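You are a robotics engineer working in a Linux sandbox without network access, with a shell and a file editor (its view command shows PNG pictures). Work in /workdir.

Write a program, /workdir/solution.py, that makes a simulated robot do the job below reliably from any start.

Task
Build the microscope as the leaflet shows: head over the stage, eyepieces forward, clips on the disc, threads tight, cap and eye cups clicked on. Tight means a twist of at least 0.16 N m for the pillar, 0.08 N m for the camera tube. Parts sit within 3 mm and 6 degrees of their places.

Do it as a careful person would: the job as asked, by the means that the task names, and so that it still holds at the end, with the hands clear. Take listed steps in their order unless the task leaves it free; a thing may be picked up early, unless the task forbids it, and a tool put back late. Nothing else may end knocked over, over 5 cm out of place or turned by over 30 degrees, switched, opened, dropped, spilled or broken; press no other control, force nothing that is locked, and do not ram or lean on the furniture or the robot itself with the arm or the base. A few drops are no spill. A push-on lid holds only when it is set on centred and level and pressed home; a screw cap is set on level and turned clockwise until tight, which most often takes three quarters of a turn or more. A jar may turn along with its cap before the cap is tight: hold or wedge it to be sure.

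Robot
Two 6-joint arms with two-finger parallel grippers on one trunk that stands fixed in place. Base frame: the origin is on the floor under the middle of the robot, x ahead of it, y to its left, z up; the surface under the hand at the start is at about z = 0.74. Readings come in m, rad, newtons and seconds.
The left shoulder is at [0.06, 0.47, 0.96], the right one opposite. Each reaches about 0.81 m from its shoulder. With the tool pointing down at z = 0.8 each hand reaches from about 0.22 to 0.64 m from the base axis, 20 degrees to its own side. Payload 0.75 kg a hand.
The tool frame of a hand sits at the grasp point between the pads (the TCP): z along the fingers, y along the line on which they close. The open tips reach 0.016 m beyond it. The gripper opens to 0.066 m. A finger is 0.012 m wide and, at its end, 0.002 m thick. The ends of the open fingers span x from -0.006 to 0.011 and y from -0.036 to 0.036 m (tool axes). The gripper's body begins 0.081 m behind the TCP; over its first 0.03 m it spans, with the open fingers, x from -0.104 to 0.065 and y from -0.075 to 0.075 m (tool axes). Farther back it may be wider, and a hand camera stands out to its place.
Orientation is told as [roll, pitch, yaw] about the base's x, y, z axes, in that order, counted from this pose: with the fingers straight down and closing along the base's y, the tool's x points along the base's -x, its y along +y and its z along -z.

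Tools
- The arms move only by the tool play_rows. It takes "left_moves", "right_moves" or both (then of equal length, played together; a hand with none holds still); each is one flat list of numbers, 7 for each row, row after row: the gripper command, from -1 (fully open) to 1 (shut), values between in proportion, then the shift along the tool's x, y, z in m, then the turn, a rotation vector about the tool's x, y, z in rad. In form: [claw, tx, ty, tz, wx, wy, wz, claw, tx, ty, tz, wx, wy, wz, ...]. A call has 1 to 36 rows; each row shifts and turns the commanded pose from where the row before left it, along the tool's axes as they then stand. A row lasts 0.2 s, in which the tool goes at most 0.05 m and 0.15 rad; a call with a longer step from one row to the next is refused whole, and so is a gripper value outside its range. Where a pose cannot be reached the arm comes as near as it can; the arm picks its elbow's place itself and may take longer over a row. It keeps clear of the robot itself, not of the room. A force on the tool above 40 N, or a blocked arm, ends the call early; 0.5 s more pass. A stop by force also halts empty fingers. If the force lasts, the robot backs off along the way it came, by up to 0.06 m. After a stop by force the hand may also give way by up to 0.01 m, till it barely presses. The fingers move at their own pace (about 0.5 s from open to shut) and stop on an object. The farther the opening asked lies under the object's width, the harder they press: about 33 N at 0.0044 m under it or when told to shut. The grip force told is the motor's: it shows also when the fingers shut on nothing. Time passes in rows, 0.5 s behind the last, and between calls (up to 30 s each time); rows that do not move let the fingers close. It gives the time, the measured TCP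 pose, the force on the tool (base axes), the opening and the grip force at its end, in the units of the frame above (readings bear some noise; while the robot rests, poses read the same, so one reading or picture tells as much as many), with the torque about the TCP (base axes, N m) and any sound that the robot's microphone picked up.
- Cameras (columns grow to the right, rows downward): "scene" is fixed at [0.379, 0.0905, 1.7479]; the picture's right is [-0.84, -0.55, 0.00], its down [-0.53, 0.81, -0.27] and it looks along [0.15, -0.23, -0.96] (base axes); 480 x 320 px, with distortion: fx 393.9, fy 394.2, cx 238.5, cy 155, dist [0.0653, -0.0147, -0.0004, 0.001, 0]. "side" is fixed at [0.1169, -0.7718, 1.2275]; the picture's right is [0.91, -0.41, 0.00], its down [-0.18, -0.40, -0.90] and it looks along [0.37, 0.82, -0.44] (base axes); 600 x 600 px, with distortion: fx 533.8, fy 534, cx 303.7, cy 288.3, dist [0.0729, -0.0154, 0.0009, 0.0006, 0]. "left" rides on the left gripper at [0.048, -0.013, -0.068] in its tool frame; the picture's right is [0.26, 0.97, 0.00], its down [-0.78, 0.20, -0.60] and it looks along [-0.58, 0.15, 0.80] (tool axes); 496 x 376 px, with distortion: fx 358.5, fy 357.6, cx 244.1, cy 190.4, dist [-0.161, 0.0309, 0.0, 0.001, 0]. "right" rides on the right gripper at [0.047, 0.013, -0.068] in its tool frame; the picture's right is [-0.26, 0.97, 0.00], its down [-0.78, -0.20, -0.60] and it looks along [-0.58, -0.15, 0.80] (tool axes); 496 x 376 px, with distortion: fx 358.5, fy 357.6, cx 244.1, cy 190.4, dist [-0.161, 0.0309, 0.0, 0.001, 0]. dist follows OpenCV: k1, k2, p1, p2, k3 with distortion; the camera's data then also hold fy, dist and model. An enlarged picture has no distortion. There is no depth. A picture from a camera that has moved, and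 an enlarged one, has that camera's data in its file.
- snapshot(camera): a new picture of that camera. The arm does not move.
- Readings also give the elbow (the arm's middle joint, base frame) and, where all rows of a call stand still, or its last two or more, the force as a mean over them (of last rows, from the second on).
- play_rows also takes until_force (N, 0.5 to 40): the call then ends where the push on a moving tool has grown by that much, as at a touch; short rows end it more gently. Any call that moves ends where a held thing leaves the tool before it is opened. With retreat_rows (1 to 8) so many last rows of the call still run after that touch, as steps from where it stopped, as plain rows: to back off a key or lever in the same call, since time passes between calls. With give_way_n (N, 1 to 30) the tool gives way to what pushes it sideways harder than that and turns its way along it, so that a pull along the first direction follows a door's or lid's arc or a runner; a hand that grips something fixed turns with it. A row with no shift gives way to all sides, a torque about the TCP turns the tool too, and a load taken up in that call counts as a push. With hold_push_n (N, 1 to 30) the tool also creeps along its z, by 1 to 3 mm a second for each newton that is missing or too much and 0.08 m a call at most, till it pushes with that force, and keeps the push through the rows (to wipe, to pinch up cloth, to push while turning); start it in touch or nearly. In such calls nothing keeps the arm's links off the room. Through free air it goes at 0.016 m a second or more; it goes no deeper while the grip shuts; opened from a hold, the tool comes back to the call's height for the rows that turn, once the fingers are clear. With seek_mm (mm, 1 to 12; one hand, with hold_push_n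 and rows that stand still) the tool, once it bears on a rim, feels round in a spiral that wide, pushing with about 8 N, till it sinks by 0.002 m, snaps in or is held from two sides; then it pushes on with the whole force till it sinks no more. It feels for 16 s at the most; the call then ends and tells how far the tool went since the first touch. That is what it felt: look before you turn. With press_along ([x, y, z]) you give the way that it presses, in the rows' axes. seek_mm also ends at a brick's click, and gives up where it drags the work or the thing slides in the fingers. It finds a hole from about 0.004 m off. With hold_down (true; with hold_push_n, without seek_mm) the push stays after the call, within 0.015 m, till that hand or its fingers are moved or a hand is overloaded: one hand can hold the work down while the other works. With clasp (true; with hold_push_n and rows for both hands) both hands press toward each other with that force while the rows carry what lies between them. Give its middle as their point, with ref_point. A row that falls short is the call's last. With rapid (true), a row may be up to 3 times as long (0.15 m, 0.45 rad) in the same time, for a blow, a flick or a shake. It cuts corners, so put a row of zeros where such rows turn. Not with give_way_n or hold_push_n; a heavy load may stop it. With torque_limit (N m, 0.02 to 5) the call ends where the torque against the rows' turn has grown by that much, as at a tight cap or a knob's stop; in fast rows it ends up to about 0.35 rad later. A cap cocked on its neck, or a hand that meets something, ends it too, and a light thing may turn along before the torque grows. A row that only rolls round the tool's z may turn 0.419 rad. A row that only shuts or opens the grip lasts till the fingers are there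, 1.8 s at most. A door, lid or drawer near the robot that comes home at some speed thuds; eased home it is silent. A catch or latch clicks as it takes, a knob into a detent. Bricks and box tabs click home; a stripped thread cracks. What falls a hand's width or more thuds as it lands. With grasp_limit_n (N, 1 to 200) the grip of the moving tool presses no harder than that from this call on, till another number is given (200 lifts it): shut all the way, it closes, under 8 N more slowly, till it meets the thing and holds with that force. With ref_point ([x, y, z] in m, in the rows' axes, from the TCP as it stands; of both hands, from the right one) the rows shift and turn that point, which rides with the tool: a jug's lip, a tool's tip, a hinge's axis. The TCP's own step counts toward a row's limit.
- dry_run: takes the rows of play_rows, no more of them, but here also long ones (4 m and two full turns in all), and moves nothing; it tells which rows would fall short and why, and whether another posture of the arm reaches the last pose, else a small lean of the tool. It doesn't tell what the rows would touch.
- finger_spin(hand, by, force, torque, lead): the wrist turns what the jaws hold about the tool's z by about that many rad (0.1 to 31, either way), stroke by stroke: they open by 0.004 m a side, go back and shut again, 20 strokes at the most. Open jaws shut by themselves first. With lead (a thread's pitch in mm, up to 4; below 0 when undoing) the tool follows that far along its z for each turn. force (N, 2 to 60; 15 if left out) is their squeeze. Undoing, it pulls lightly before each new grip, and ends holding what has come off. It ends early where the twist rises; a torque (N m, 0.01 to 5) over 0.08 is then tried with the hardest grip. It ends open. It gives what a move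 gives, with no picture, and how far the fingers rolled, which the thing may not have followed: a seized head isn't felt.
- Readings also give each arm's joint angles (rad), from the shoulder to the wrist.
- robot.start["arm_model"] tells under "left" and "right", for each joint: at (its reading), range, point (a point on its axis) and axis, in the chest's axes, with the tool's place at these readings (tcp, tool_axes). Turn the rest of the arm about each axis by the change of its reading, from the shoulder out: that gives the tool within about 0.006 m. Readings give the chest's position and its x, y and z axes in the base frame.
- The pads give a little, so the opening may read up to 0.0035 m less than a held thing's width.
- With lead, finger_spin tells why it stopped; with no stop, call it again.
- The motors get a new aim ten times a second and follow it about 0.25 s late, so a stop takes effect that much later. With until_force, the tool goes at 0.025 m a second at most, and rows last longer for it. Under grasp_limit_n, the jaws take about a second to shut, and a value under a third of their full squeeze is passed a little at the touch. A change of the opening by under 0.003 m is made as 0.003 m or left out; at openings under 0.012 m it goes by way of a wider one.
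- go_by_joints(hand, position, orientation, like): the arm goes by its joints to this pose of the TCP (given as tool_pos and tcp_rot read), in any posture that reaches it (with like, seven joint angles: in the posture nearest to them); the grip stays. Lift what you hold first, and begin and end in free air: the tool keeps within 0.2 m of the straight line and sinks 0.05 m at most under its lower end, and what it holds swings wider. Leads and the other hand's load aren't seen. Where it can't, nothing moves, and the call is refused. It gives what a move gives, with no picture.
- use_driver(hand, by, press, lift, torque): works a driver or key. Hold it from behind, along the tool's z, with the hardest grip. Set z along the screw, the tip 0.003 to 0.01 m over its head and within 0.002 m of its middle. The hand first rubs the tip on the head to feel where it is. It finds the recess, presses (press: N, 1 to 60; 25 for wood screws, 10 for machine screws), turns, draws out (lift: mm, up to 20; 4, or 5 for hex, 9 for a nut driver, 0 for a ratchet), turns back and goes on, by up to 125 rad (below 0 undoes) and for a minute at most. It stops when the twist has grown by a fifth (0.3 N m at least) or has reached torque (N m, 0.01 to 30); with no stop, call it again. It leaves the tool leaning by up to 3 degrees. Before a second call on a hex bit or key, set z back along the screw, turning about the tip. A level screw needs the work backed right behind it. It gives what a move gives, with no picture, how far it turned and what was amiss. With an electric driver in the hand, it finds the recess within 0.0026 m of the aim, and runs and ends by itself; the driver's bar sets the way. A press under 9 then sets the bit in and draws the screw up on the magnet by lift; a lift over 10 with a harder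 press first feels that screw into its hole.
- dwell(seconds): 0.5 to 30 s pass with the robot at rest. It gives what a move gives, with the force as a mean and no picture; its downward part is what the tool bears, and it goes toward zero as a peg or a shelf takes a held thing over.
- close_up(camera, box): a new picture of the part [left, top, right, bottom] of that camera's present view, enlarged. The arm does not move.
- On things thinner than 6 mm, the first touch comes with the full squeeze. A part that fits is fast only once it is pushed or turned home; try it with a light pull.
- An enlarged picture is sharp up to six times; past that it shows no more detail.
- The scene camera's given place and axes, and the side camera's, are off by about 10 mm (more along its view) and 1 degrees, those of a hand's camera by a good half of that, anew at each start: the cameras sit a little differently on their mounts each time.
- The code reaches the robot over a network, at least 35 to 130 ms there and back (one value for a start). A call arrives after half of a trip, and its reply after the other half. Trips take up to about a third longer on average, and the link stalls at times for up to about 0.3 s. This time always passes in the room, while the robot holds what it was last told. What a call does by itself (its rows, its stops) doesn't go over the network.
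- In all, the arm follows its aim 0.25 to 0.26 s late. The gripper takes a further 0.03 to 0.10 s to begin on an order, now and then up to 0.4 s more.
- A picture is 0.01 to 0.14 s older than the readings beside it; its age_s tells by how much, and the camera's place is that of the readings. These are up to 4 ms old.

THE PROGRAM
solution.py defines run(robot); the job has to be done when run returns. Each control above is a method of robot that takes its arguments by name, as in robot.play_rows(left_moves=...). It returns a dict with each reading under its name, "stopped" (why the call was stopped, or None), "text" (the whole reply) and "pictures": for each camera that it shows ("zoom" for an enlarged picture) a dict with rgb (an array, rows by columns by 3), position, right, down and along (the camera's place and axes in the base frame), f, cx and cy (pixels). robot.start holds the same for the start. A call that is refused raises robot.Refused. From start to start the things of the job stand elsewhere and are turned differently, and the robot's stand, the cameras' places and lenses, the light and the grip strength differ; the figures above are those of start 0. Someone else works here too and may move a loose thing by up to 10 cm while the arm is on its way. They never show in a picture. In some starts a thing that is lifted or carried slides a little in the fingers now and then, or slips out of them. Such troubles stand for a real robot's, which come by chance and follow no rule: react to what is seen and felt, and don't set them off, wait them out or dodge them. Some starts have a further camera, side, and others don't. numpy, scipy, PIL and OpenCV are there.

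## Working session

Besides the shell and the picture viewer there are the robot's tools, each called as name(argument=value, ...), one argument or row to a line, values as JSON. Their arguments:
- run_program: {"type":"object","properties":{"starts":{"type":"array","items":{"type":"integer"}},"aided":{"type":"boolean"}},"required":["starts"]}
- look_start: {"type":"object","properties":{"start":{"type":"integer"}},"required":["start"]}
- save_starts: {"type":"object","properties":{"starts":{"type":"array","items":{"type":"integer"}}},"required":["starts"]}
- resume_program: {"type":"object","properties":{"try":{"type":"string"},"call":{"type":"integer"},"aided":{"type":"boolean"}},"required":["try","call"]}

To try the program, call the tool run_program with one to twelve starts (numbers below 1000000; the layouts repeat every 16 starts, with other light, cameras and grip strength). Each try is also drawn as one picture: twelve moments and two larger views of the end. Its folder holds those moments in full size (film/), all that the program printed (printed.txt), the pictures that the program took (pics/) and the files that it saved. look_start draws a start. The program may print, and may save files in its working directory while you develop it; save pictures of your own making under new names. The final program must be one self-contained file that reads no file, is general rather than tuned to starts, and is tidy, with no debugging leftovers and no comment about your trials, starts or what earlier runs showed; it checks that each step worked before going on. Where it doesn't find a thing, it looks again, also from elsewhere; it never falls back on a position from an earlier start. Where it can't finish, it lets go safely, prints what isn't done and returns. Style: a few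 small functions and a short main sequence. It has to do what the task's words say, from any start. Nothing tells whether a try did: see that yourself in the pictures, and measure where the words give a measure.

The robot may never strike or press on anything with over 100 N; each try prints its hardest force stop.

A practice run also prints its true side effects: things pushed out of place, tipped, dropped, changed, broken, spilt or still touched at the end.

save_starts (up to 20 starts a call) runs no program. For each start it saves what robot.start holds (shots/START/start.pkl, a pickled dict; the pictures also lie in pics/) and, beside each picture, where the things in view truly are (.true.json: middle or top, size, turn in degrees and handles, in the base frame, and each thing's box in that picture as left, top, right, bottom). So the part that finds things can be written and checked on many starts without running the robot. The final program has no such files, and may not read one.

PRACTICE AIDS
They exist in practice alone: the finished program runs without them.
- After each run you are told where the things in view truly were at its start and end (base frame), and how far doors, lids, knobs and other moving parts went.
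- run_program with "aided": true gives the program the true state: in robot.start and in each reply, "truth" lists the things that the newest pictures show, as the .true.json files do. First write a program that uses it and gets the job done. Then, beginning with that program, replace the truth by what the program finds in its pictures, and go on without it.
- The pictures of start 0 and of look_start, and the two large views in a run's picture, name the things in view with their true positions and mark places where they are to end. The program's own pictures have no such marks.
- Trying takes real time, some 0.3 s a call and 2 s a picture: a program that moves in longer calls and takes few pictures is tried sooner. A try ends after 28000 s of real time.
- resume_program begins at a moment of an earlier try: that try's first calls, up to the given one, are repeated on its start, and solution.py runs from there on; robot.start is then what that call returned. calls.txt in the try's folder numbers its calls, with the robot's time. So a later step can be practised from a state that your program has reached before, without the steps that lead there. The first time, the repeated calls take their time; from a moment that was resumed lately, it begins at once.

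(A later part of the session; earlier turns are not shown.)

```bash
cd /workdir; cat src/d_arm.py src/e_room.py
```

```text
# ---------------------------------------------------------------- one arm

STIFFNESS = np.array([200.0, 200.0, 500.0, 90.0, 140.0, 30.0])
LEARNING = np.array([0.15, 0.4, 0.25, 0.0, 0.1, 0.0])
OPEN = 0.066
MASS = {"pillar": 0.25, "arm": 0.35, "head": 0.55, "camera": 0.06, "eyepiece": 0.04}
LIFTABLE = 12.0


class Trouble(Exception):
    """A step did not come out as it should."""


class Arm:
    """Moves the true tool: it allows for the errors of the readings and for the friction in the joints."""

    def __init__(self, robot, name):
        self.robot, self.name, start = robot, name, robot.start
        self.shoulder = np.add(start["chest position"], start["arm_model"][name]["point"][1])
        self.mirror = np.array([-1, 1, 1, -1, 1, -1]) if name == "left" else np.ones(6)
        self.errors = np.zeros(18)
        self.way = np.ones(6)
        self.lag = np.zeros((2, 6))
        self.claw, self.held, self.hold, self.course, self.sounds = -1.0, None, None, None, 0
        self.note(start)
        self.aim = self.reading
        self.picture_box = [0, 0, *start["pictures"][name]["rgb"].shape[1::-1]]
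        self.last_view = View(start["pictures"][name])
        self.mount = self.given_mount = inv(self.reading) @ self.last_view.T

    def note(self, reply):
        get = lambda key: np.array(reply[f"{self.name}_{key}"])
        self.reading = frame(get("tool_pos"), Rotation.from_euler("xyz", get("tcp_rot")).as_matrix() @ DOWN_AXES)
        rough = get("joint angles")[[0, 1, 3, 4, 5, 6]] * self.mirror + [0, KINK, -KINK, 0, 0, 0]
        fine = inverse(self.shoulder, self.reading, rough)
        self.q = rough if fine is None or abs(fine - rough).max() > 0.006 else (fine + rough) / 2
        self.gap, self.force, self.torque = float(get("finger_gap")), get("ft_force"), get("torque")
        self.reply = reply
        self.sounds += "click" in reply["text"] or "snap" in reply["text"]

    def burden(self, q):
        """The moment of the held part's weight about each joint."""
        if self.held is None:
            return np.zeros(6)
        T, axes, places = forward(self.shoulder, q)
        return (np.cross(put(self.held.mesh.middle, T @ self.hold) - places, -9.8 * MASS.get(self.held.kind, 0.02) * UP) * axes).sum(1)

    def overload(self, q, thing):
        """By how many N m the arm and this load outweigh what the shoulder can raise; it can still hold and lower more."""
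        reach = np.hypot(*(forward(self.shoulder, q)[0][:2, 3] - self.shoulder[:2]))
        return weight(self.shoulder, q)[1] + 9.8 * reach * MASS.get(thing and thing.kind, 0) - LIFTABLE

    def bias(self, q, errors):
        return errors[:6] + np.r_[0, errors[[6, 7, 8, 8]], 0] * (weight(self.shoulder, q) + self.burden(q))

    def pose(self, q=None, errors=None):
        """Where the tool truly is at these joint readings."""
        q, errors = self.q if q is None else q, self.errors if errors is None else errors
        return moved(forward(self.shoulder + errors[9:12], q + self.bias(q, errors))[0], errors[12:])

    def joints(self, T):
        """The joint readings that put the tool at T, or None where it cannot be."""
        true = inverse(self.shoulder + self.errors[9:12], T @ inv(moved(np.eye(4), self.errors[12:])))
        if true is None:
            return None
        q = true - self.bias(true - self.errors[:6], self.errors)
        return q if (q > LOW).all() and (q < HIGH).all() else None

    def trail(self, q, way):
        """How far each joint rests from its command after moving this way."""
        own, burden = weight(self.shoulder, q), self.burden(q)
        middle = np.array([0, 0.16, 0.07, 0, 0, 0]) * abs(own)
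        half = [0.07, 0, 0, 0.03, 0.08, 0.03] + np.array([0, 0.125, 0.055, 0, 0, 0]) * abs(own + burden)
        return np.radians(middle - way * half) + burden / STIFFNESS + np.where(way > 0, *self.lag)

    def send(self, commands, **options):
        """Plays rows through these commanded joint angles; tells whether they all ran."""
        rows, aim = [], self.aim
        for q in commands:
            step = twist(np.eye(4), inv(aim) @ forward(self.shoulder, q)[0])
            pieces = 1 + int(max(np.linalg.norm(step[:3]) / 0.048, np.linalg.norm(step[3:]) / 0.145))
            start = aim
            for k in range(1, pieces + 1):
                goal = moved(start, step * k / pieces)
                rows.append([self.claw, *twist(np.eye(4), inv(aim) @ goal)])
                aim = goal
        return self.play(rows, **options)

    def play(self, rows, **options):
        for k in range(0, len(rows), 36):
            self.note(self.robot.play_rows(**{self.name + "_moves": np.ravel(rows[k:k + 36]).tolist()}, **options))
            if self.reply["stopped"]:
                self.aim = self.reading
                if self.held is not None and "left the tool" in self.reply["stopped"]:
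                    self.held.T, lost, self.held = self.pose() @ self.hold, self.held, None
                    raise Trouble(f"the {lost.kind} slipped out of the fingers")
                return False
            if "out of reach" in self.reply["text"]:
                self.jump(self.q)
                return False
            for row in rows[k:k + 36]:
                self.aim = moved(self.aim, row[1:])
        return True

    def follow(self, path, learn=False, **options):
        """Goes through these joint readings, taking up the joints' slack wherever one turns back."""
        commands, last = [], self.q
        for q in path:
            way = np.where(abs(q - last) > 0.0012, np.sign(q - last), self.way)
            if way[1] != self.way[1]:
                commands.append(last - self.trail(last, way))
            self.way, last = way, q
            commands.append(q - self.trail(q, way))
        done = self.send(commands, **options)
        if done and learn:
            self.lag[(self.way < 0).astype(int), np.arange(6)] += LEARNING * np.clip(self.q - last, -0.01, 0.01)
        return done

    def sweep(self, *stops):
        """Goes from stop to stop in joint space."""
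        path, last = [], self.q
        for q in stops:
            length = np.linalg.norm(self.pose(q)[:3, 3] - self.pose(last)[:3, 3])
            toil = (last - q)[1] * (max(self.overload(last, self.held), self.overload(q, self.held)) > -0.8)
            count = 1 + int(max(abs(q - last).max() / 0.09, length / 0.035, toil / 0.012))
            path += list(np.linspace(last, q, count + 1)[1:])
            last = q
        if not self.follow(path, learn=True):
            raise Trouble(f"the {self.name} arm was stopped on its way")

    def line(self, *goals, pace=0.012, **options):
        """Goes straight from tool pose to tool pose, by at most pace per row."""
        start, path = self.pose(), [self.q]
        for goal in goals:
            step = twist(np.eye(4), inv(start) @ goal)
            count = 1 + int(max(np.linalg.norm(step[:3]), 0.2 * np.linalg.norm(step[3:])) / pace)
            for k in range(1, count + 1):
                path.append(self.joints(moved(start, step * k / count)))
                if path[-1] is None or abs(path[-1] - path[-2]).max() > 2:
                    raise Trouble(f"a place is out of the {self.name} arm's reach")
            start = goal
        return self.follow(path[1:], **options)

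    def slant(self, goal, direction, slope=0.3):
        """Sets the course of a feed: a line to the goal, so slanted that waist, shoulder and elbow never have to turn back on it."""
        waist, shoulder, elbow = np.linalg.inv(jacobian(self.shoulder, self.joints(goal)))[:3, :3]
        steer = np.array([waist, elbow, direction])
        sideways, rates = np.linalg.inv(steer)[:, :2], steer[:2] @ direction
        way = np.where(rates > [0, 0.2], 1, -1)
        most = rates[1] - shoulder @ direction / (shoulder @ sideways[:, 1]) if rates[1] > 0.2 else np.inf
        wanted = way * np.maximum(way * rates, slope / np.linalg.norm(sideways, axis=0))
        line = direction + sideways @ (np.minimum(wanted, [np.inf, abs(most) / 2]) - rates)
        self.course = line, steer, way, abs(most)
        return line

    def run_up(self, goal, direction, distance, slope=0.3):
        """Goes down the course to the start of a feed."""
        line = self.slant(goal, direction, slope)
        return self.line(*[shifted(goal, -d * line) for d in (distance + 0.01, distance)], pace=0.006, learn=True)

    def shift(self, step):
        return self.play([[self.claw, *(step @ self.aim[:3, :3]), 0, 0, 0]])

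    def softness(self, direction):
        """How far the tool gives way for each newton."""
        return ((direction @ jacobian(self.shoulder, self.q)[:3]) ** 2 / STIFFNESS).sum()

    def feed(self, goal, point=np.zeros(3), short=0.0, pace=0.001):
        """Steers a point of the tool down the course to its goal, or short of it, till it meets something; gives what it misses by."""
        line, steer, way, most = self.course
        lost, free, miss = 0.0, self.force, put(point, goal) - put(point, self.pose())
        while miss @ steer[2] > short + pace / 2 and lost < 0.004 + 6 * self.softness(steer[2]):
            left = miss @ steer[2]
            step = np.clip(left / 4, pace, 4 * pace)
            turns = steer[:2] @ (step * line + 0.7 * np.clip(miss - left * line, -0.003, 0.003))
            if not self.shift(np.linalg.solve(steer, [*np.minimum(way * np.maximum(way * turns, 0), [np.inf, most * step]), step])):
                break
            miss = put(point, goal) - put(point, self.pose())
            gain = left - miss @ steer[2]
            lost = lost + step - gain if gain < 0.3 * step else 0.0
            if (free - self.force) @ steer[2] > 10:
                break
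        if lost > 0.002 and not self.reply["stopped"]:
            self.shift(-lost * line)
        return miss

    def drive(self, direction, depth, force, goal=None, shakes=0):
        """Pushes straight ahead, harder where it is held up, till it is that deep, clicks or bears this force; gives how far it got."""
        start, heard = self.pose(), self.sounds
        offset, across = self.q - inverse(self.shoulder, self.aim, self.q), np.cross(direction, [0, 1, 0])
        got, push, step, stalls = 0.0, 0.0, 0.0015, 0
        while got < depth and stalls < 2 + shakes * (got < min(0.008, depth - 0.0035) or got < depth - 0.006) and self.sounds == heard:
            guide = start if goal is None or got < 0.008 else shifted(goal, direction * ((start - goal)[:3, 3] @ direction))
            shake = min(0.002, 0.0005 * stalls) * (stalls > 1) * rot(2.4 * stalls * direction) @ across
            q = self.joints(shifted(guide, (got + step) * direction + shake))
            if q is None:
                break
            J = jacobian(self.shoulder, q)
            rates = np.linalg.solve(J, np.r_[direction + shake / 0.001, 0, 0, 0])
            edge, other = self.trail(q, np.sign(rates)), self.trail(q, -np.sign(rates))
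            offset = np.where((abs(offset - edge) > 0.4 * abs(other - edge)) & (abs(rates) > 0.25), edge, offset)
            if not self.send([q - offset + J[:3].T @ direction * push / STIFFNESS]):
                break
            gain = (self.pose() - start)[:3, 3] @ direction - got
            got += max(gain, 0)
            if gain < 0.4 * step:
                push, step, stalls = min(force, 1.3 * push + 1.5), 0.0015, stalls + (push >= force)
            else:
                push, stalls = max(0, push - gain / self.softness(direction)), 0
                step = np.clip(min(got, depth - got) / 4, 0.0015, 0.008)
        self.send([self.q - offset])
        self.way = np.where(offset > self.trail(self.q, np.zeros(6)), -1, 1)
        return got

    def jump(self, q):
        """Goes by the joints through free air, which also makes the commanded pose known."""
        T = forward(self.shoulder, q)[0]
        like = np.insert((q - [0, KINK, -KINK, 0, 0, 0]) * self.mirror, 2, 0)
        angles = Rotation.from_matrix(T[:3, :3] @ DOWN_AXES).as_euler("xyz")
        self.note(self.robot.go_by_joints(hand=self.name, position=T[:3, 3].tolist(), orientation=angles.tolist(), like=like.tolist()))
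        self.aim = T

    def open(self, gap=OPEN):
        self.claw = float(np.clip(1 - gap / 0.033, -1, 1))
        self.play([[self.claw, 0, 0, 0, 0, 0, 0]] * 2)

    def shut(self, force):
        self.claw = 1.0
        self.play([[1, 0, 0, 0, 0, 0, 0]] * 6, grasp_limit_n=force)

    def look(self):
        """A picture from the hand, with the camera's true pose."""
        reply = self.robot.close_up(camera=self.name, box=self.picture_box)
        view = View(reply["pictures"]["zoom"])
        self.q = self.q + np.linalg.solve(jacobian(self.shoulder, self.q), twist(self.reading, view.T @ inv(self.given_mount)))
        self.reading, view.T = view.T @ inv(self.given_mount), self.pose() @ self.mount
        self.last_view = view
        return view


# ---------------------------------------------------------------- things, free space and ways through it

TABLE = 0.74


class Thing:
    """A part or holder and its pose; it rides on the thing that it has been fitted to."""

    def __init__(self, kind, T):
        self.kind, self.T, self.mesh, self.parent = kind, T, SHAPES[kind], None
        self.riders = []

    def move_to(self, T):
        for rider in self.riders:
            rider.move_to(T @ inv(self.T) @ rider.T)
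        self.T = T

    def join(self, parent):
        self.parent = parent
        parent.riders.append(self)


def solid_points(spacing, *sections):
    """Points on a solid that is given by sections (x0, x1, y0, y1, z at x0, z at x1)."""
    return Mesh(loft([[(x1, y0, z1), (x1, y1, z1), (x0, y1, z0), (x0, y0, z0)] for x0, x1, y0, y1, z0, z1 in sections], BLACK)).cloud(spacing)


FINGER = np.r_[solid_points(0.005, (-23, 15, 5, 23, -34, -34), (-5, 5, 0, 2, 16, 16)),
               solid_points(0.012, (-30, 23, 6, 28, -78, -78), (-30, 23, 6, 28, -52, -52), (-23, 15, 5, 23, -34, -34))]
PALM = np.r_[solid_points(0.014, (-36, 29, -75, 75, -118, -118), (-30, 23, -75, 75, -78, -78)),
             solid_points(0.012, (38, 61, -24, 24, -90, -80), (38, 52, -24, 24, -76, -66)),
             solid_points(0.014, (-115, -76, -26, 26, -129, -145), (-101, -40, -26, 26, -94, -118))]


def hand_points(arm, q, gap):
    """Points on the hand and forearm, each with a radius; the fingertips come first."""
    T, (_, _, at_joint) = arm.pose(q), forward(arm.shoulder, q + arm.errors[:6])
    finger = FINGER[np.argsort(-FINGER[:, 2])] + [0, gap / 2, 0]
    near = put(np.r_[np.stack([finger, finger * [1, -1, 1]], 1).reshape(-1, 3), PALM], T)
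    links = np.r_[np.linspace(put(-0.125 * UP, T), at_joint[4], 4), np.linspace(at_joint[4], at_joint[2], 9)]
    return np.r_[near, links], np.repeat([0, 0.01, 0.045], [2 * len(FINGER), len(PALM), len(links)])


TIPS = 2 * int((FINGER[:, 2] > -0.004).sum())


def step_aside(arm, q, rng):
    """A posture near this one: drawn back and raised, or changed at random."""
    back, rise = rng.uniform(0, 0.12, 2) * rng.integers(2, size=2) + 0.01
    drawn = arm.joints(shifted(arm.pose(q) @ frame(-back * UP), rise * UP))
    if rng.random() < 0.4 and strain(drawn) < 10 and abs(drawn - q).max() < 1:
        return drawn
    q = q + rng.uniform(0.05, 0.5) * rng.normal([0, -0.6, 0, 0, 0, 0], [0.5, 0.5, 0.8, 0.7, 0.7, 0.7])
    return np.clip(q, LOW + [0, 0, 0.25, 0, 0.15, 0], HIGH)


def route(arm, goal, passable):
    """The shortest chain of passable legs that is found as two trees of postures grow from the ends, or None."""
    rng, outward, inward, tried = np.random.default_rng(int(arm.reply["clock"])), [[arm.q]], [[goal]], set()
    length = lambda chain: np.linalg.norm(np.diff(chain, axis=0) * [2, 2, 1.3, 0.6, 0.6, 0.3], axis=1).sum()
    for growth in (0, 12, 12, 16, 24, 32, 48, 64):
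        for _ in range(growth):
            ahead, behind = (tree[int(len(tree) * rng.random() ** 2)] for tree in (outward, inward))
            a, b = step_aside(arm, ahead[-1], rng), step_aside(arm, behind[0], rng)
            outward += [ahead + [a]] * passable(ahead[-1], a)
            inward += [[b] + behind] * passable(b, behind[0])
        pairs = set(itertools.product(range(len(outward)), range(len(inward)))) - tried
        for i, j in sorted(pairs, key=lambda pair: length(outward[pair[0]] + inward[pair[1]]))[:100]:
            tried.add((i, j))
            if passable(outward[i][-1], inward[j][0]):
                return outward[i][1:] + inward[j]


class Room:
    """The things on the table and the two arms."""

    def __init__(self, robot):
        self.robot, self.things = robot, []
        self.right_edge, self.left_edge = -0.26, 0.18
        self.arms = [Arm(robot, name) for name in ("right", "left")]

    def all(self, kind):
        return [thing for thing in self.things if thing.kind == kind]

    def one(self, kind):
        return self.all(kind)[0]

    def other(self, arm):
        return self.arms[arm is self.arms[0]]

    def space(self, points, radii, things, spared=()):
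        """The least distance of these balls from the furniture and the things; fingertips may come near the spared ones."""
        x, y, z = points.T
        furniture = np.minimum.reduce([z - TABLE + 0.006 * (np.arange(len(z)) < TIPS) * bool(spared),
                                       np.maximum(x - 0.19, z - 0.84),
                                       np.maximum((0.765 - x) * 0.88 + (z - TABLE) * 0.47, z - 1.03),
                                       np.maximum.reduce([self.left_edge - y, 0.42 - x, z - TABLE - 0.025])])
        least = min(0.06, (furniture - radii).min())
        for thing in things:
            first, room_for = (TIPS, np.maximum(radii[TIPS:] - 0.007, 0)) if thing in spared else (0, radii)
            local, tree = put(points[first:], inv(thing.T)), thing.mesh.tree
            near = np.linalg.norm(np.maximum(0, np.maximum(tree.mins - local, local - tree.maxes)), axis=1) - room_for < least
            if near.any():
                least = min(least, (tree.query(local[near])[0] - room_for[near]).min())
        return least

    def clearance(self, arm, q, gap=None, skip=(), spared=(), load=None, alone=True):
        """The free space round the arm at these joint readings, and round the load (points in the tool frame)."""
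        points, radii = hand_points(arm, q, arm.gap if gap is None else gap)
        if load is not None:
            points, radii = np.r_[points, put(load, arm.pose(q))], np.r_[radii, np.zeros(len(load))]
        least = self.space(points, radii, [t for t in self.things if t not in skip and t is not arm.held], spared)
        other = self.other(arm)
        if not alone and np.linalg.norm(other.reading[:3, 3] - points[0]) < 0.5:
            theirs, their_radii = hand_points(other, other.q, other.gap)
            distance, k = cKDTree(theirs).query(points)
            least = min(least, (distance - radii - their_radii[k]).min() - 0.01)
        return least

    def travel(self, arm, goal, margin=0.03):
        """Takes the arm and its load to these joint readings, round whatever stands between."""
        if goal is None:
            raise Trouble(f"a place is out of the {arm.name} arm's reach")
        load = None if arm.held is None else put(arm.held.mesh.coarse, arm.hold)
        room_at = lambda q: self.clearance(arm, q, load=load, alone=False)
        ends = [(arm.pose(q)[:3, 3], room_at(q)) for q in (arm.q, goal)]

        def free(q):
            tip = arm.pose(q)[:3, 3]
            return room_at(q) >= min(margin, *(space + 5 * margin * np.linalg.norm(tip - end) - 0.002 for end, space in ends))

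        def passable(a, b):
            path = np.linspace(a, b, 2 + int(abs((b - a) * [2, 2, 1.3, 1, 1, 0.6]).max() / 0.05))[1:]
            return bool(b[1] > a[1] - 0.001 or all(arm.overload(q, arm.held) < 0.6 for q in path)) \
                and all(free(q) for first in (3, 1, 2, 0) for q in path[first::4])

        while (stops := route(arm, goal, passable)) is None:
            margin *= 0.65
            if margin < 0.008:
                raise Trouble(f"no free way for the {arm.name} arm")
        arm.sweep(*stops)

    def home(self, arm):
        side = np.sign(arm.shoulder[1])
        return inverse(arm.shoulder, tool([0.24, 0.7 * side, 1.06], 0.8 * side, 0.1))

    def park(self, arm):
        if abs(arm.q - self.home(arm)).max() > 0.1:
            self.travel(arm, self.home(arm))

    def scene(self, view, arm=None, but=None):
        """Everything that may hide something else from this camera, in its frame."""
        world = inv(view.T)
        meshes = [(t.mesh, world @ t.T) for t in self.things if t is not but and (arm is None or t is not arm.held)]
        if arm is not None:
            meshes.append((fingers(arm.gap), inv(arm.mount)))
            if arm.held not in (None, but):
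                meshes.append((arm.held.mesh, inv(arm.mount) @ arm.hold))
        return meshes


def strain(q):
    """How awkward a posture is: nearly stretched, with the wrist nearly straight or wound up."""
    if q is None or q[2] < 0.36 or q[4] < 0.24:
        return np.inf
    return (0.6 / q[2]) ** 2 + (0.3 / q[4]) ** 2 + 0.1 * q[3] ** 2 + 0.04 * q[5] ** 2


def sights(room, arm, point, near, far, margin):
    """Easy and free postures from which the hand's camera looks at a point."""
    rng, outward = np.random.default_rng(int(arm.reply["clock"])), np.arctan2(*(point - arm.shoulder)[1::-1])
    for _ in range(2000):
        camera = tool(point, outward + rng.uniform(-1.2, 1.2), rng.uniform(0.3, 1.05), rng.uniform(-1.3, 1.3) + np.pi / 2)
        q = arm.joints(camera @ frame(-rng.uniform(near, far) * UP) @ inv(arm.mount))
        if strain(q) < 2.5 and room.clearance(arm, q) > margin:
            yield q
```

```bash
cd /workdir; cat src/f_calib.py src/g_survey.py src/h_handle.py
```

```text
# ---------------------------------------------------------------- calibration of an arm on the microscope's base

ERROR_SPREAD = np.r_[[0.05] * 6, 0.003, 0.003, 0.008, [0.02] * 3, [0.005] * 3, [0.015] * 3]
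FINGERTIPS = (0.0039, 0.0, 0.0)
BASE_MARKS = np.array([(x, y, 0.02) for x in (-0.1, 0, 0.1) for y in (-0.07, 0.07)])


def viewpoints(room, arm, count):
    """Postures, as unlike as can be, from which the hand's camera sees the base."""
    found = list(itertools.islice(sights(room, arm, put(0.02 * UP, room.one("base").T), 0.2, 0.34, 0.055), 120))
    chosen = [min(found, key=strain)]
    while len(chosen) < count:
        chosen.append(max(found, key=lambda q: min(np.linalg.norm((q - c) * [2, 2, 1.5, 1, 1, 0.7]) for c in chosen)))
    order = chosen[:1]
    while len(order) < count:
        order.append(min((q for q in chosen if not any(q is o for o in order)), key=lambda q: abs(q - order[-1]).sum()))
    return order


def solve_errors(arm, base, sightings):
    """Fits the arm's errors to the base's poses as its camera saw them; gives each sighting's misfit in pixels."""
    def misfits(errors):
        pairs = [(put(BASE_MARKS, inv(arm.pose(q, errors) @ arm.mount) @ base.T), put(BASE_MARKS, T)) for q, T in sightings]
        return np.array([310 * (a[:, :2] / a[:, 2:] - b[:, :2] / b[:, 2:]).ravel() for a, b in pairs])

    def residuals(x):
        errors = x * ERROR_SPREAD
        return np.r_[np.arcsinh(misfits(errors) / 1.5).ravel() * 1.5, x]

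    arm.errors = least_squares(residuals, arm.errors / ERROR_SPREAD + 1e-3, max_nfev=25).x * ERROR_SPREAD
    return np.sqrt((misfits(arm.errors) ** 2).mean(1))


def find_fingers(arm, views):
    """The camera's pose on the tool, from the fingers' outline: they alone stay dark in every picture."""
    view = copy.copy(views[0])
    view.__dict__.pop("slopes", None)
    bright = np.sort([v.image for v in views], axis=0)[-2]
    level = cv2.threshold(bright.mean(2).clip(0, 255).astype(np.uint8), 0, 255, cv2.THRESH_OTSU)[0]
    view.image = bright.clip(level - 12, level + 12)
    mesh, usual, tries = fingers(arm.gap), inv(moved(np.eye(4), arm.errors[12:]) @ arm.mount) @ frame(FINGERTIPS), []
    mesh.crease[:] = False
    for depth in np.arange(-0.006, 0.007, 0.003):
        start = shifted(usual, depth * UP)
        start = shifted(start, put(0.01 * UP, slide(view, mesh, start, 30)[0]) - put(0.01 * UP, start))
        tries.append(fit(view, mesh, start, usual, [0.004] * 3 + [0.005] * 3, reaches=(8, 8, 6, 6, 4, 4, 3, 3, 2, 2)))
    T, quality = max(tries, key=lambda found: found[1])
    if quality < 0.4:
        raise Trouble(f"the {arm.name} fingers were not recognised")
    return inv(T)


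def calibrate(room, arm):
    """Finds the errors of the arm's readings and the true place of its camera."""
    base, views, sightings = room.one("base"), [], []
    for q in viewpoints(room, arm, 9):
        room.travel(arm, q, 0.05)
        view = arm.look()
        views.append(view)
        others = room.scene(view, arm, base)
        T = slide(view, base.mesh, inv(view.T) @ base.T, 70 if len(sightings) < 4 else 30, others)[0]
        for _ in range(2):
            others = [(m, T @ inv(base.T) @ view.T @ U) for m, U in room.scene(view, None, base)] + others[-1:]
            T, quality = fit(view, base.mesh, T, T, [0.02] * 3 + [0.1] * 3, others, (10, 8, 6, 5, 4, 3, 2, 2, 1.5, 1.5))
        if quality > 0.4:
            sightings.append((arm.q, T))
            misfit = solve_errors(arm, base, sightings)
    if len(sightings) < 6 or np.sort(misfit)[5] > 2:
        raise Trouble(f"the {arm.name} camera did not recognise the base")
    mount = find_fingers(arm, views)
    arm.errors[12:] = twist(np.eye(4), moved(np.eye(4), arm.errors[12:]) @ arm.mount @ inv(mount))
    arm.mount = mount


# ---------------------------------------------------------------- finding the things with the scene camera

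AREA = np.array([[0.17, -0.38], [0.8, 0.42]])


def overview(room):
    """A plan view of the work place at 1 mm a pixel, joined from enlarged parts of the scene camera's picture."""
    whole = View(room.robot.start["pictures"]["scene"])
    x, y, z = whole.T[:3, 3]
    size = np.rint(1000 * (AREA[1] - AREA[0])[::-1]).astype(int)
    plan_view = View({"position": [x, y, z], "right": [0, -1, 0], "down": [-1, 0, 0], "along": -UP, "f": 1000 * (z - TABLE),
                      "cx": 1000 * (AREA[1, 1] - y), "cy": 1000 * (AREA[1, 0] - x), "rgb": np.zeros((*size[::-1], 3), np.uint8)})
    grid = np.array([(a, b, TABLE) for a in np.linspace(*AREA[:, 0], 12) for b in np.linspace(*AREA[:, 1], 12)])
    wanted = np.clip(whole.pixels(put(grid, inv(whole.T))), 0, whole.size)
    tile = whole.size * whole.f / plan_view.f * 1.1
    low, high = np.maximum(wanted.min(0) - 3, 0), np.minimum(wanted.max(0) + 3, whole.size)
    rays = lambda view: view.T[:3, :3] @ [[1, 0, -view.centre[0]], [0, 1, -view.centre[1]], [0, 0, view.f]]
    for corner in itertools.product(*map(np.linspace, low, high - tile, np.ceil((high - low) / (tile - 5)).astype(int))):
        if ((wanted > corner) & (wanted < corner + tile)).all(1).any():
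            part = View(room.robot.close_up(camera="scene", box=[int(a) for a in (*corner, *corner + tile)])["pictures"]["zoom"])
            cv2.warpPerspective(part.rgb, np.linalg.solve(rays(plan_view), rays(part)), size, plan_view.rgb, borderMode=cv2.BORDER_TRANSPARENT)
    return plan_view


# ---------------------------------------------------------------- picking up and setting down

STANDING = [0.02, 0.02, 0.0015, 0.004, 0.004, 0.2]
ANY_WAY = list(np.radians(np.arange(0, 360, 15)))
PADS = 0.012 * UP


class Grip:
    """How a part is taken: the points between the pads (best first), the width there, the squeeze and the ways the hand may head."""

    def __init__(self, points, width, force, headings=None, tilts=range(0, 70, 10)):
        self.points, self.width, self.force = np.array(points) / 1000, width / 1000, force
        self.headings, self.tilts = headings, np.radians(tilts)
        self.opening = min(OPEN, self.width + 0.018)

    def poses(self):
        """Tool poses in the part's frame, each with a cost for its point, the hand's tilt and its camera's slant."""
        for (rank, point), heading, tilt in itertools.product(enumerate(self.points), self.headings or [0], self.tilts):
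            for roll, slant in ((0, tilt + 0.63), (np.pi, abs(tilt - 0.63)))[:1 + (tilt > 0)]:
                yield 0.3 * rank + 0.5 * (1 - np.cos(tilt)) + (slant / 1.2) ** 4, tool(point, heading, tilt, roll) @ frame(-PADS)


class Way:
    """A hand and its grasp (the tool's pose in the part's frame)."""

    def __init__(self, arm, cost, grasp):
        self.arm, self.cost, self.grasp = arm, cost, grasp


GRIPS = {
    "disc": Grip([(0, 0, 8.5)], 56, 15),
    "clip": Grip([(0, 0, 17)], 13, 30, ANY_WAY),
    "pillar": Grip([(0, 0, 120), (0, 0, 150), (0, 0, 95)], 22, 35, tilts=range(40, 95, 10)),
    "collar": Grip([(0, 0, 8)], 38, 15, tilts=range(30, 70, 10)),
    "arm": Grip([(-1, 0, 42)], 40, 40, [0], range(20, 70, 5)),
    "cap": Grip([(0, 0, 8)], 26, 25),
    "head": Grip([(12, 0, 70), (16, 0, 72), (19, 0, 75), (19, 0, 80)], 57.2, 40, [0], range(0, 40, 5)),
    "tube": Grip([(0, 0, 32)], 30, 20),
    "camera": Grip([(0, 0, 36)], 40, 25),
    "eyepiece": Grip([(0, 0, 28)], 30, 25),
    "cup": Grip([(0, 0, 13)], 34.3, 0),
}


TWISTS = {
    "pillar": Grip([(0, 0, 70)], 28, 200, tilts=range(30, 91, 10)),
    "tube": Grip([(0, 0, 20), (0, 0, 32)], 30, 200, tilts=range(30, 91, 10)),
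    "head": Grip([(0, 0, 9), (0, 0, 13)], 49.6, 200, tilts=range(70, 91, 5)),
}


def spins(T, free):
    return [T @ yawed((0, 0, 0), a) for a in ANY_WAY] if free else [T]


class Station:
    """A place where a part is taken or left: its possible poses, how high it rises above them, and a pose it swings on to."""

    def __init__(self, room, thing, poses, rise, spared, taking=False, swing=None):
        self.room, self.thing, self.poses, self.rise, self.spared = room, thing, poses, rise, spared
        self.taking, self.swing = taking, swing
        self.known = {}

    def rate(self, way):
        """The cost of the easiest pose for this hand and grasp, and that pose."""
        if way not in self.known:
            arm, grip, ranked, best = way.arm, GRIPS[self.thing.kind], [], (np.inf, None)
            for T in self.poses:
                postures = [arm.joints(T @ way.grasp)]
                if strain(postures[0]) < 8:
                    near = [shifted(T, self.rise * T[:3, 2]) @ way.grasp] + [T @ way.grasp @ frame(-back * UP) for back in (0.02, 0.04, 0.06)]
                    if self.swing is not None:
                        near += [moved(T, twist(np.eye(4), inv(T) @ self.swing) * share) @ way.grasp for share in (0.33, 0.67, 1)]
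                    postures += [arm.joints(U) for U in near]
                    if max(map(strain, postures)) < 8 and max(abs(q - postures[0]).max() for q in postures) < 1.2:
                        heavy = max(0, arm.overload(postures[0], self.thing)) * (2 if self.taking else 0.5)
                        ranked.append((max(map(strain, postures)) + heavy, T, postures))
            gap, skip = (grip.opening, []) if self.taking else (grip.width + 0.008, [self.thing])
            for cost, T, postures in sorted(ranked, key=lambda option: option[0]):
                if cost < best[0]:
                    space = min(self.room.clearance(arm, q, gap, skip, self.spared) for q in postures)
                    if space > 0.003 and cost + 0.006 / space < best[0]:
                        best = cost + 0.006 / space, T
            self.known[way] = best
        return self.known[way]


def source(room, thing):
    holders = [thing] + [t for t in room.things if t.kind in ("rest", "cradle", "foot")]
    return Station(room, thing, spins(thing.T, GRIPS[thing.kind].headings is None), 0.03, holders, True)


def best_way(ways, start, end, bound=12):
    """The cheapest way from one station to another, with its cost."""
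    best = bound, None
    for way in ways:
        if way.cost < best[0] and way.cost + end.rate(way)[0] < best[0]:
            best = min(best, (way.cost + end.rate(way)[0] + 0.4 * start.rate(way)[0], way), key=lambda option: option[0])
    return best


def spots(room, thing):
    """Free places on the table for a part."""
    rng, others = np.random.default_rng(len(room.things)), [t for t in room.things if t is not thing]
    heading = turn_of(room.one("base").T[:3, :3])[2]
    for _ in range(1500):
        T = yawed((rng.uniform(0.26, 0.68), rng.uniform(room.right_edge, room.left_edge), TABLE), heading + rng.uniform(-1.3, 1.3))
        points = put(thing.mesh.coarse, T)
        if points[:, 1].min() > room.right_edge - 0.02 and room.space(points + 0.02 * UP, np.zeros(len(points)), []) > 0.015 \
                and min(t.mesh.tree.query(put(points, inv(t.T)), distance_upper_bound=0.02)[0].min() for t in others) > 0.02:
            yield T


def plan(room, thing, goal):
    """The way to take a part and the station to bring it to: the goal, or a spot where it can be taken anew."""
    ways = sorted((Way(arm, cost, grasp) for arm in room.arms for cost, grasp in GRIPS[thing.kind].poses()), key=lambda way: way.cost)
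    start = source(room, thing)
    cost, way = best_way(ways, start, goal)
    best = cost, way, goal
    if cost > 4.5:
        first, last = (sorted(ways, key=lambda way: way.cost + station.rate(way)[0])[:12] for station in (start, goal))
        for T in itertools.islice(spots(room, thing), 60):
            stand_in = Thing(thing.kind, T)
            onward = best_way(last, source(room, stand_in), goal, best[0] - 1.5)
            if onward[1] is not None:
                spot = Station(room, thing, spins(T, GRIPS[thing.kind].headings is None), 0.03, [thing])
                cost, way = best_way(first, start, spot, 8)
                if way is not None and max(onward[0], cost - 1.5) + 1.5 < best[0]:
                    best = max(onward[0], cost - 1.5) + 1.5, way, spot
    if best[1] is None:
        raise Trouble(f"no hand can bring the {thing.kind} to its place")
    thing.T = start.rate(best[1])[1]
    return best[1:]


def locate(room, arm, thing, view, spread=STANDING, span=0.012, guesses=()):
    """Corrects a thing's pose from a picture; gives the share of its outline that was found."""
    starts = [inv(view.T) @ T for T in (thing.T, *guesses)]
    T, quality = search(view, thing.mesh, starts, spread, room.scene(view, arm, thing), span)
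    if quality > 0.3:
        thing.move_to(view.T @ T)
    return quality


def check_hold(room, arm, view, spread):
    """Corrects the held part's pose in the hand from a picture, also where it has slid or swivelled between the pads."""
    mesh, camera, down = arm.held.mesh, inv(arm.mount), -UP @ arm.pose()[:3, :3] * [1, 0, 1]
    others, prior = [(fingers(arm.gap), camera)], camera @ arm.hold
    T, quality = search(view, mesh, [prior], spread, others, 0.002)
    if quality < 0.8:
        starts = [camera @ frame(PADS + sunk * down, rot([0, a, 0])) @ frame(-PADS) @ arm.hold
                  for sunk in (0, 0.006, 0.012, 0.02) for a in (0, -0.09, 0.09)]
        slid = search(view, mesh, starts, [0.003] * 3 + [0.05, 0.05, 5 * spread[5]], others, 0.005)
        if slid[1] > quality + 0.08:
            T, quality = slid
    if quality > 0.3:
        arm.hold = arm.mount @ T
    return quality


def haul(room, arm):
    """Slides a part that is too heavy to be raised so far out along the table, toward the shoulder."""
    start, ways = arm.pose(), []
    inward = (arm.shoulder - start[:3, 3]) * [1, 1, 0]
    load = put(arm.held.mesh.coarse, arm.hold)
    load = load[put(load, start)[:, 2] > TABLE + 0.02]
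    for a in np.radians(range(-50, 51, 10)):
        space = 0.02
        for length in np.arange(0.01, 0.2, 0.01):
            T = shifted(start, length * rot(a * UP) @ inward / np.linalg.norm(inward) + 0.002 * UP)
            q = arm.joints(T)
            if q is None:
                break
            space = min(space, room.clearance(arm, q, load=load) + 0.1 * length)
            if arm.overload(q, arm.held) < 0:
                ways.append((space - 0.03 * length, T))
                break
    if ways:
        arm.line(max(ways, key=lambda way: way[0])[1], pace=0.005)


def reach_for(room, arm, thing, grasp, grip, mark, spread):
    """Puts the open fingers round a thing, guided by the sight of the mark: the thing itself or what it rides on."""
    back = lambda distance: thing.T @ grasp @ frame(-distance * UP)
    arm.open()
    room.travel(arm, arm.joints(back(0.06)))
    if locate(room, arm, mark, arm.look(), spread) < 0.35:
        raise Trouble(f"the {mark.kind} is not where it was")
    ahead = back(0)[:3, 2]
    arm.run_up(back(0), ahead, 0.028, min(0.2, 12 * (grip.opening - grip.width)))
    locate(room, arm, mark, arm.look(), np.minimum(spread, [0.002, 0.002, 0.001, 0.004, 0.004, 0.04]), 0.002)
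    arm.open(grip.opening)
    if arm.feed(back(0), pace=0.002) @ ahead > 0.006:
        raise Trouble(f"the fingers did not get round the {thing.kind}")


def close_on(arm, thing, grip):
    if grip.force:
        arm.shut(grip.force)
    else:
        arm.open(grip.width + 0.004)
        arm.open(grip.width)
    if not -0.006 < arm.gap - grip.width < 0.004:
        raise Trouble(f"the fingers did not get hold of the {thing.kind}")


def pick(room, arm, thing, grasp):
    grip = GRIPS[thing.kind]
    spread = STANDING[:5] + [1e-4 if grip.headings is None else 0.2]
    reach_for(room, arm, thing, grasp, grip, thing, spread)
    before = arm.pose()
    close_on(arm, thing, grip)
    arm.held, arm.hold = thing, inv(before) @ thing.T
    arm.hold[1, 3] -= put(PADS, arm.hold @ grasp)[1]
    if thing.kind == "head" and arm.overload(arm.q, thing) > 0.15:
        haul(room, arm)
    arm.line(shifted(arm.pose(), 0.03 * UP), pace=0.005)
    if check_hold(room, arm, arm.look(), [0.002] * 3 + [0.02, 0.02, spread[5] / 4]) < 0.3:
        raise Trouble(f"the {thing.kind} is not in the hand")


def in_sight(room, arm, q, thing):
    """The points of a thing's outline that the hand's camera would see at these joint readings."""
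    view = copy.copy(arm.last_view)
    view.T = arm.pose(q) @ arm.mount
    return put(outline(view, thing.mesh, inv(view.T) @ thing.T, room.scene(view, arm, thing), 2000)[0], thing.T)


def go_and_look(room, arm, *things):
    """A picture from where the empty hand sees these things well."""
    points = np.concatenate([put(thing.mesh.v, thing.T) for thing in things])
    middle, distance = (points.min(0) + points.max(0)) / 2, 0.13 + 0.4 * np.linalg.norm(np.ptp(points, axis=0))
    found = list(itertools.islice(sights(room, arm, middle, distance, distance + 0.05, 0.03), 20))
    if not found:
        raise Trouble(f"the {things[0].kind} cannot be looked at")
    room.park(room.other(arm))
    room.travel(arm, max(found, key=lambda q: np.prod([len(in_sight(room, arm, q, thing)) for thing in things]) / (6 + strain(q))))
    return arm.look()


def best_sight(room, arm, pose, target, mouth):
    """A posture near the tool pose from which the hand's load leaves most of the target's mouth in sight."""
    found, load = [], put(arm.held.mesh.coarse, arm.hold)
    for step in itertools.product((0, -0.04, 0.04), (0, -0.045, 0.045), (-0.02, -0.05)):
        q = arm.joints(shifted(pose @ frame(step), max(0, 0.005 - (pose[:3, :3] @ step)[2]) * UP))
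        if strain(q) < 4 and room.clearance(arm, q, load=load) > 0.008:
            seen = in_sight(room, arm, q, target)
            found.append((np.exp(-np.linalg.norm(seen - mouth, axis=1) / 0.04).sum() * (1 - 4 * np.linalg.norm(step)), q))
    if not found:
        raise Trouble(f"the {target.kind} cannot be looked at")
    return max(found, key=lambda sight: sight[0])[1]


def hold_spread(arm):
    return [0.001] * 3 + [0.01, 0.01, 1e-4 if GRIPS[arm.held.kind].headings is None else 0.02]


def come_down(room, arm, goal, direction, distance):
    """Travels to the upper end of the course to a tool pose and goes down it to this distance."""
    if arm.joints(goal) is None:
        raise Trouble(f"a place is out of the {arm.name} arm's reach")
    room.travel(arm, arm.joints(shifted(goal, -(distance + 0.01) * arm.slant(goal, direction))), 0.015)
    arm.run_up(goal, direction, distance)


def let_go(arm, rise=0.055):
    if arm.held is not None:
        arm.held.move_to(arm.pose() @ arm.hold)
    arm.held = None
    arm.open(min(OPEN, arm.gap + 0.017))
    arm.line(arm.pose() @ frame(-rise * UP), pace=0.008)


def set_down(room, arm, T):
    """Leaves the held part standing on the table."""
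    thing = arm.held
    come_down(room, arm, T @ inv(arm.hold), -UP, 0.018)
    check_hold(room, arm, arm.look(), hold_spread(arm))
    arm.run_up(T @ inv(arm.hold), -UP, 0.01)
    arm.feed(T @ inv(arm.hold), arm.hold[:3, 3], 0.002, 0.002)
    arm.drive(-UP, 0.008, 2)
    let_go(arm)
    thing.T = frame([*thing.T[:2, 3], T[2, 3]], T[:3, :3])
```

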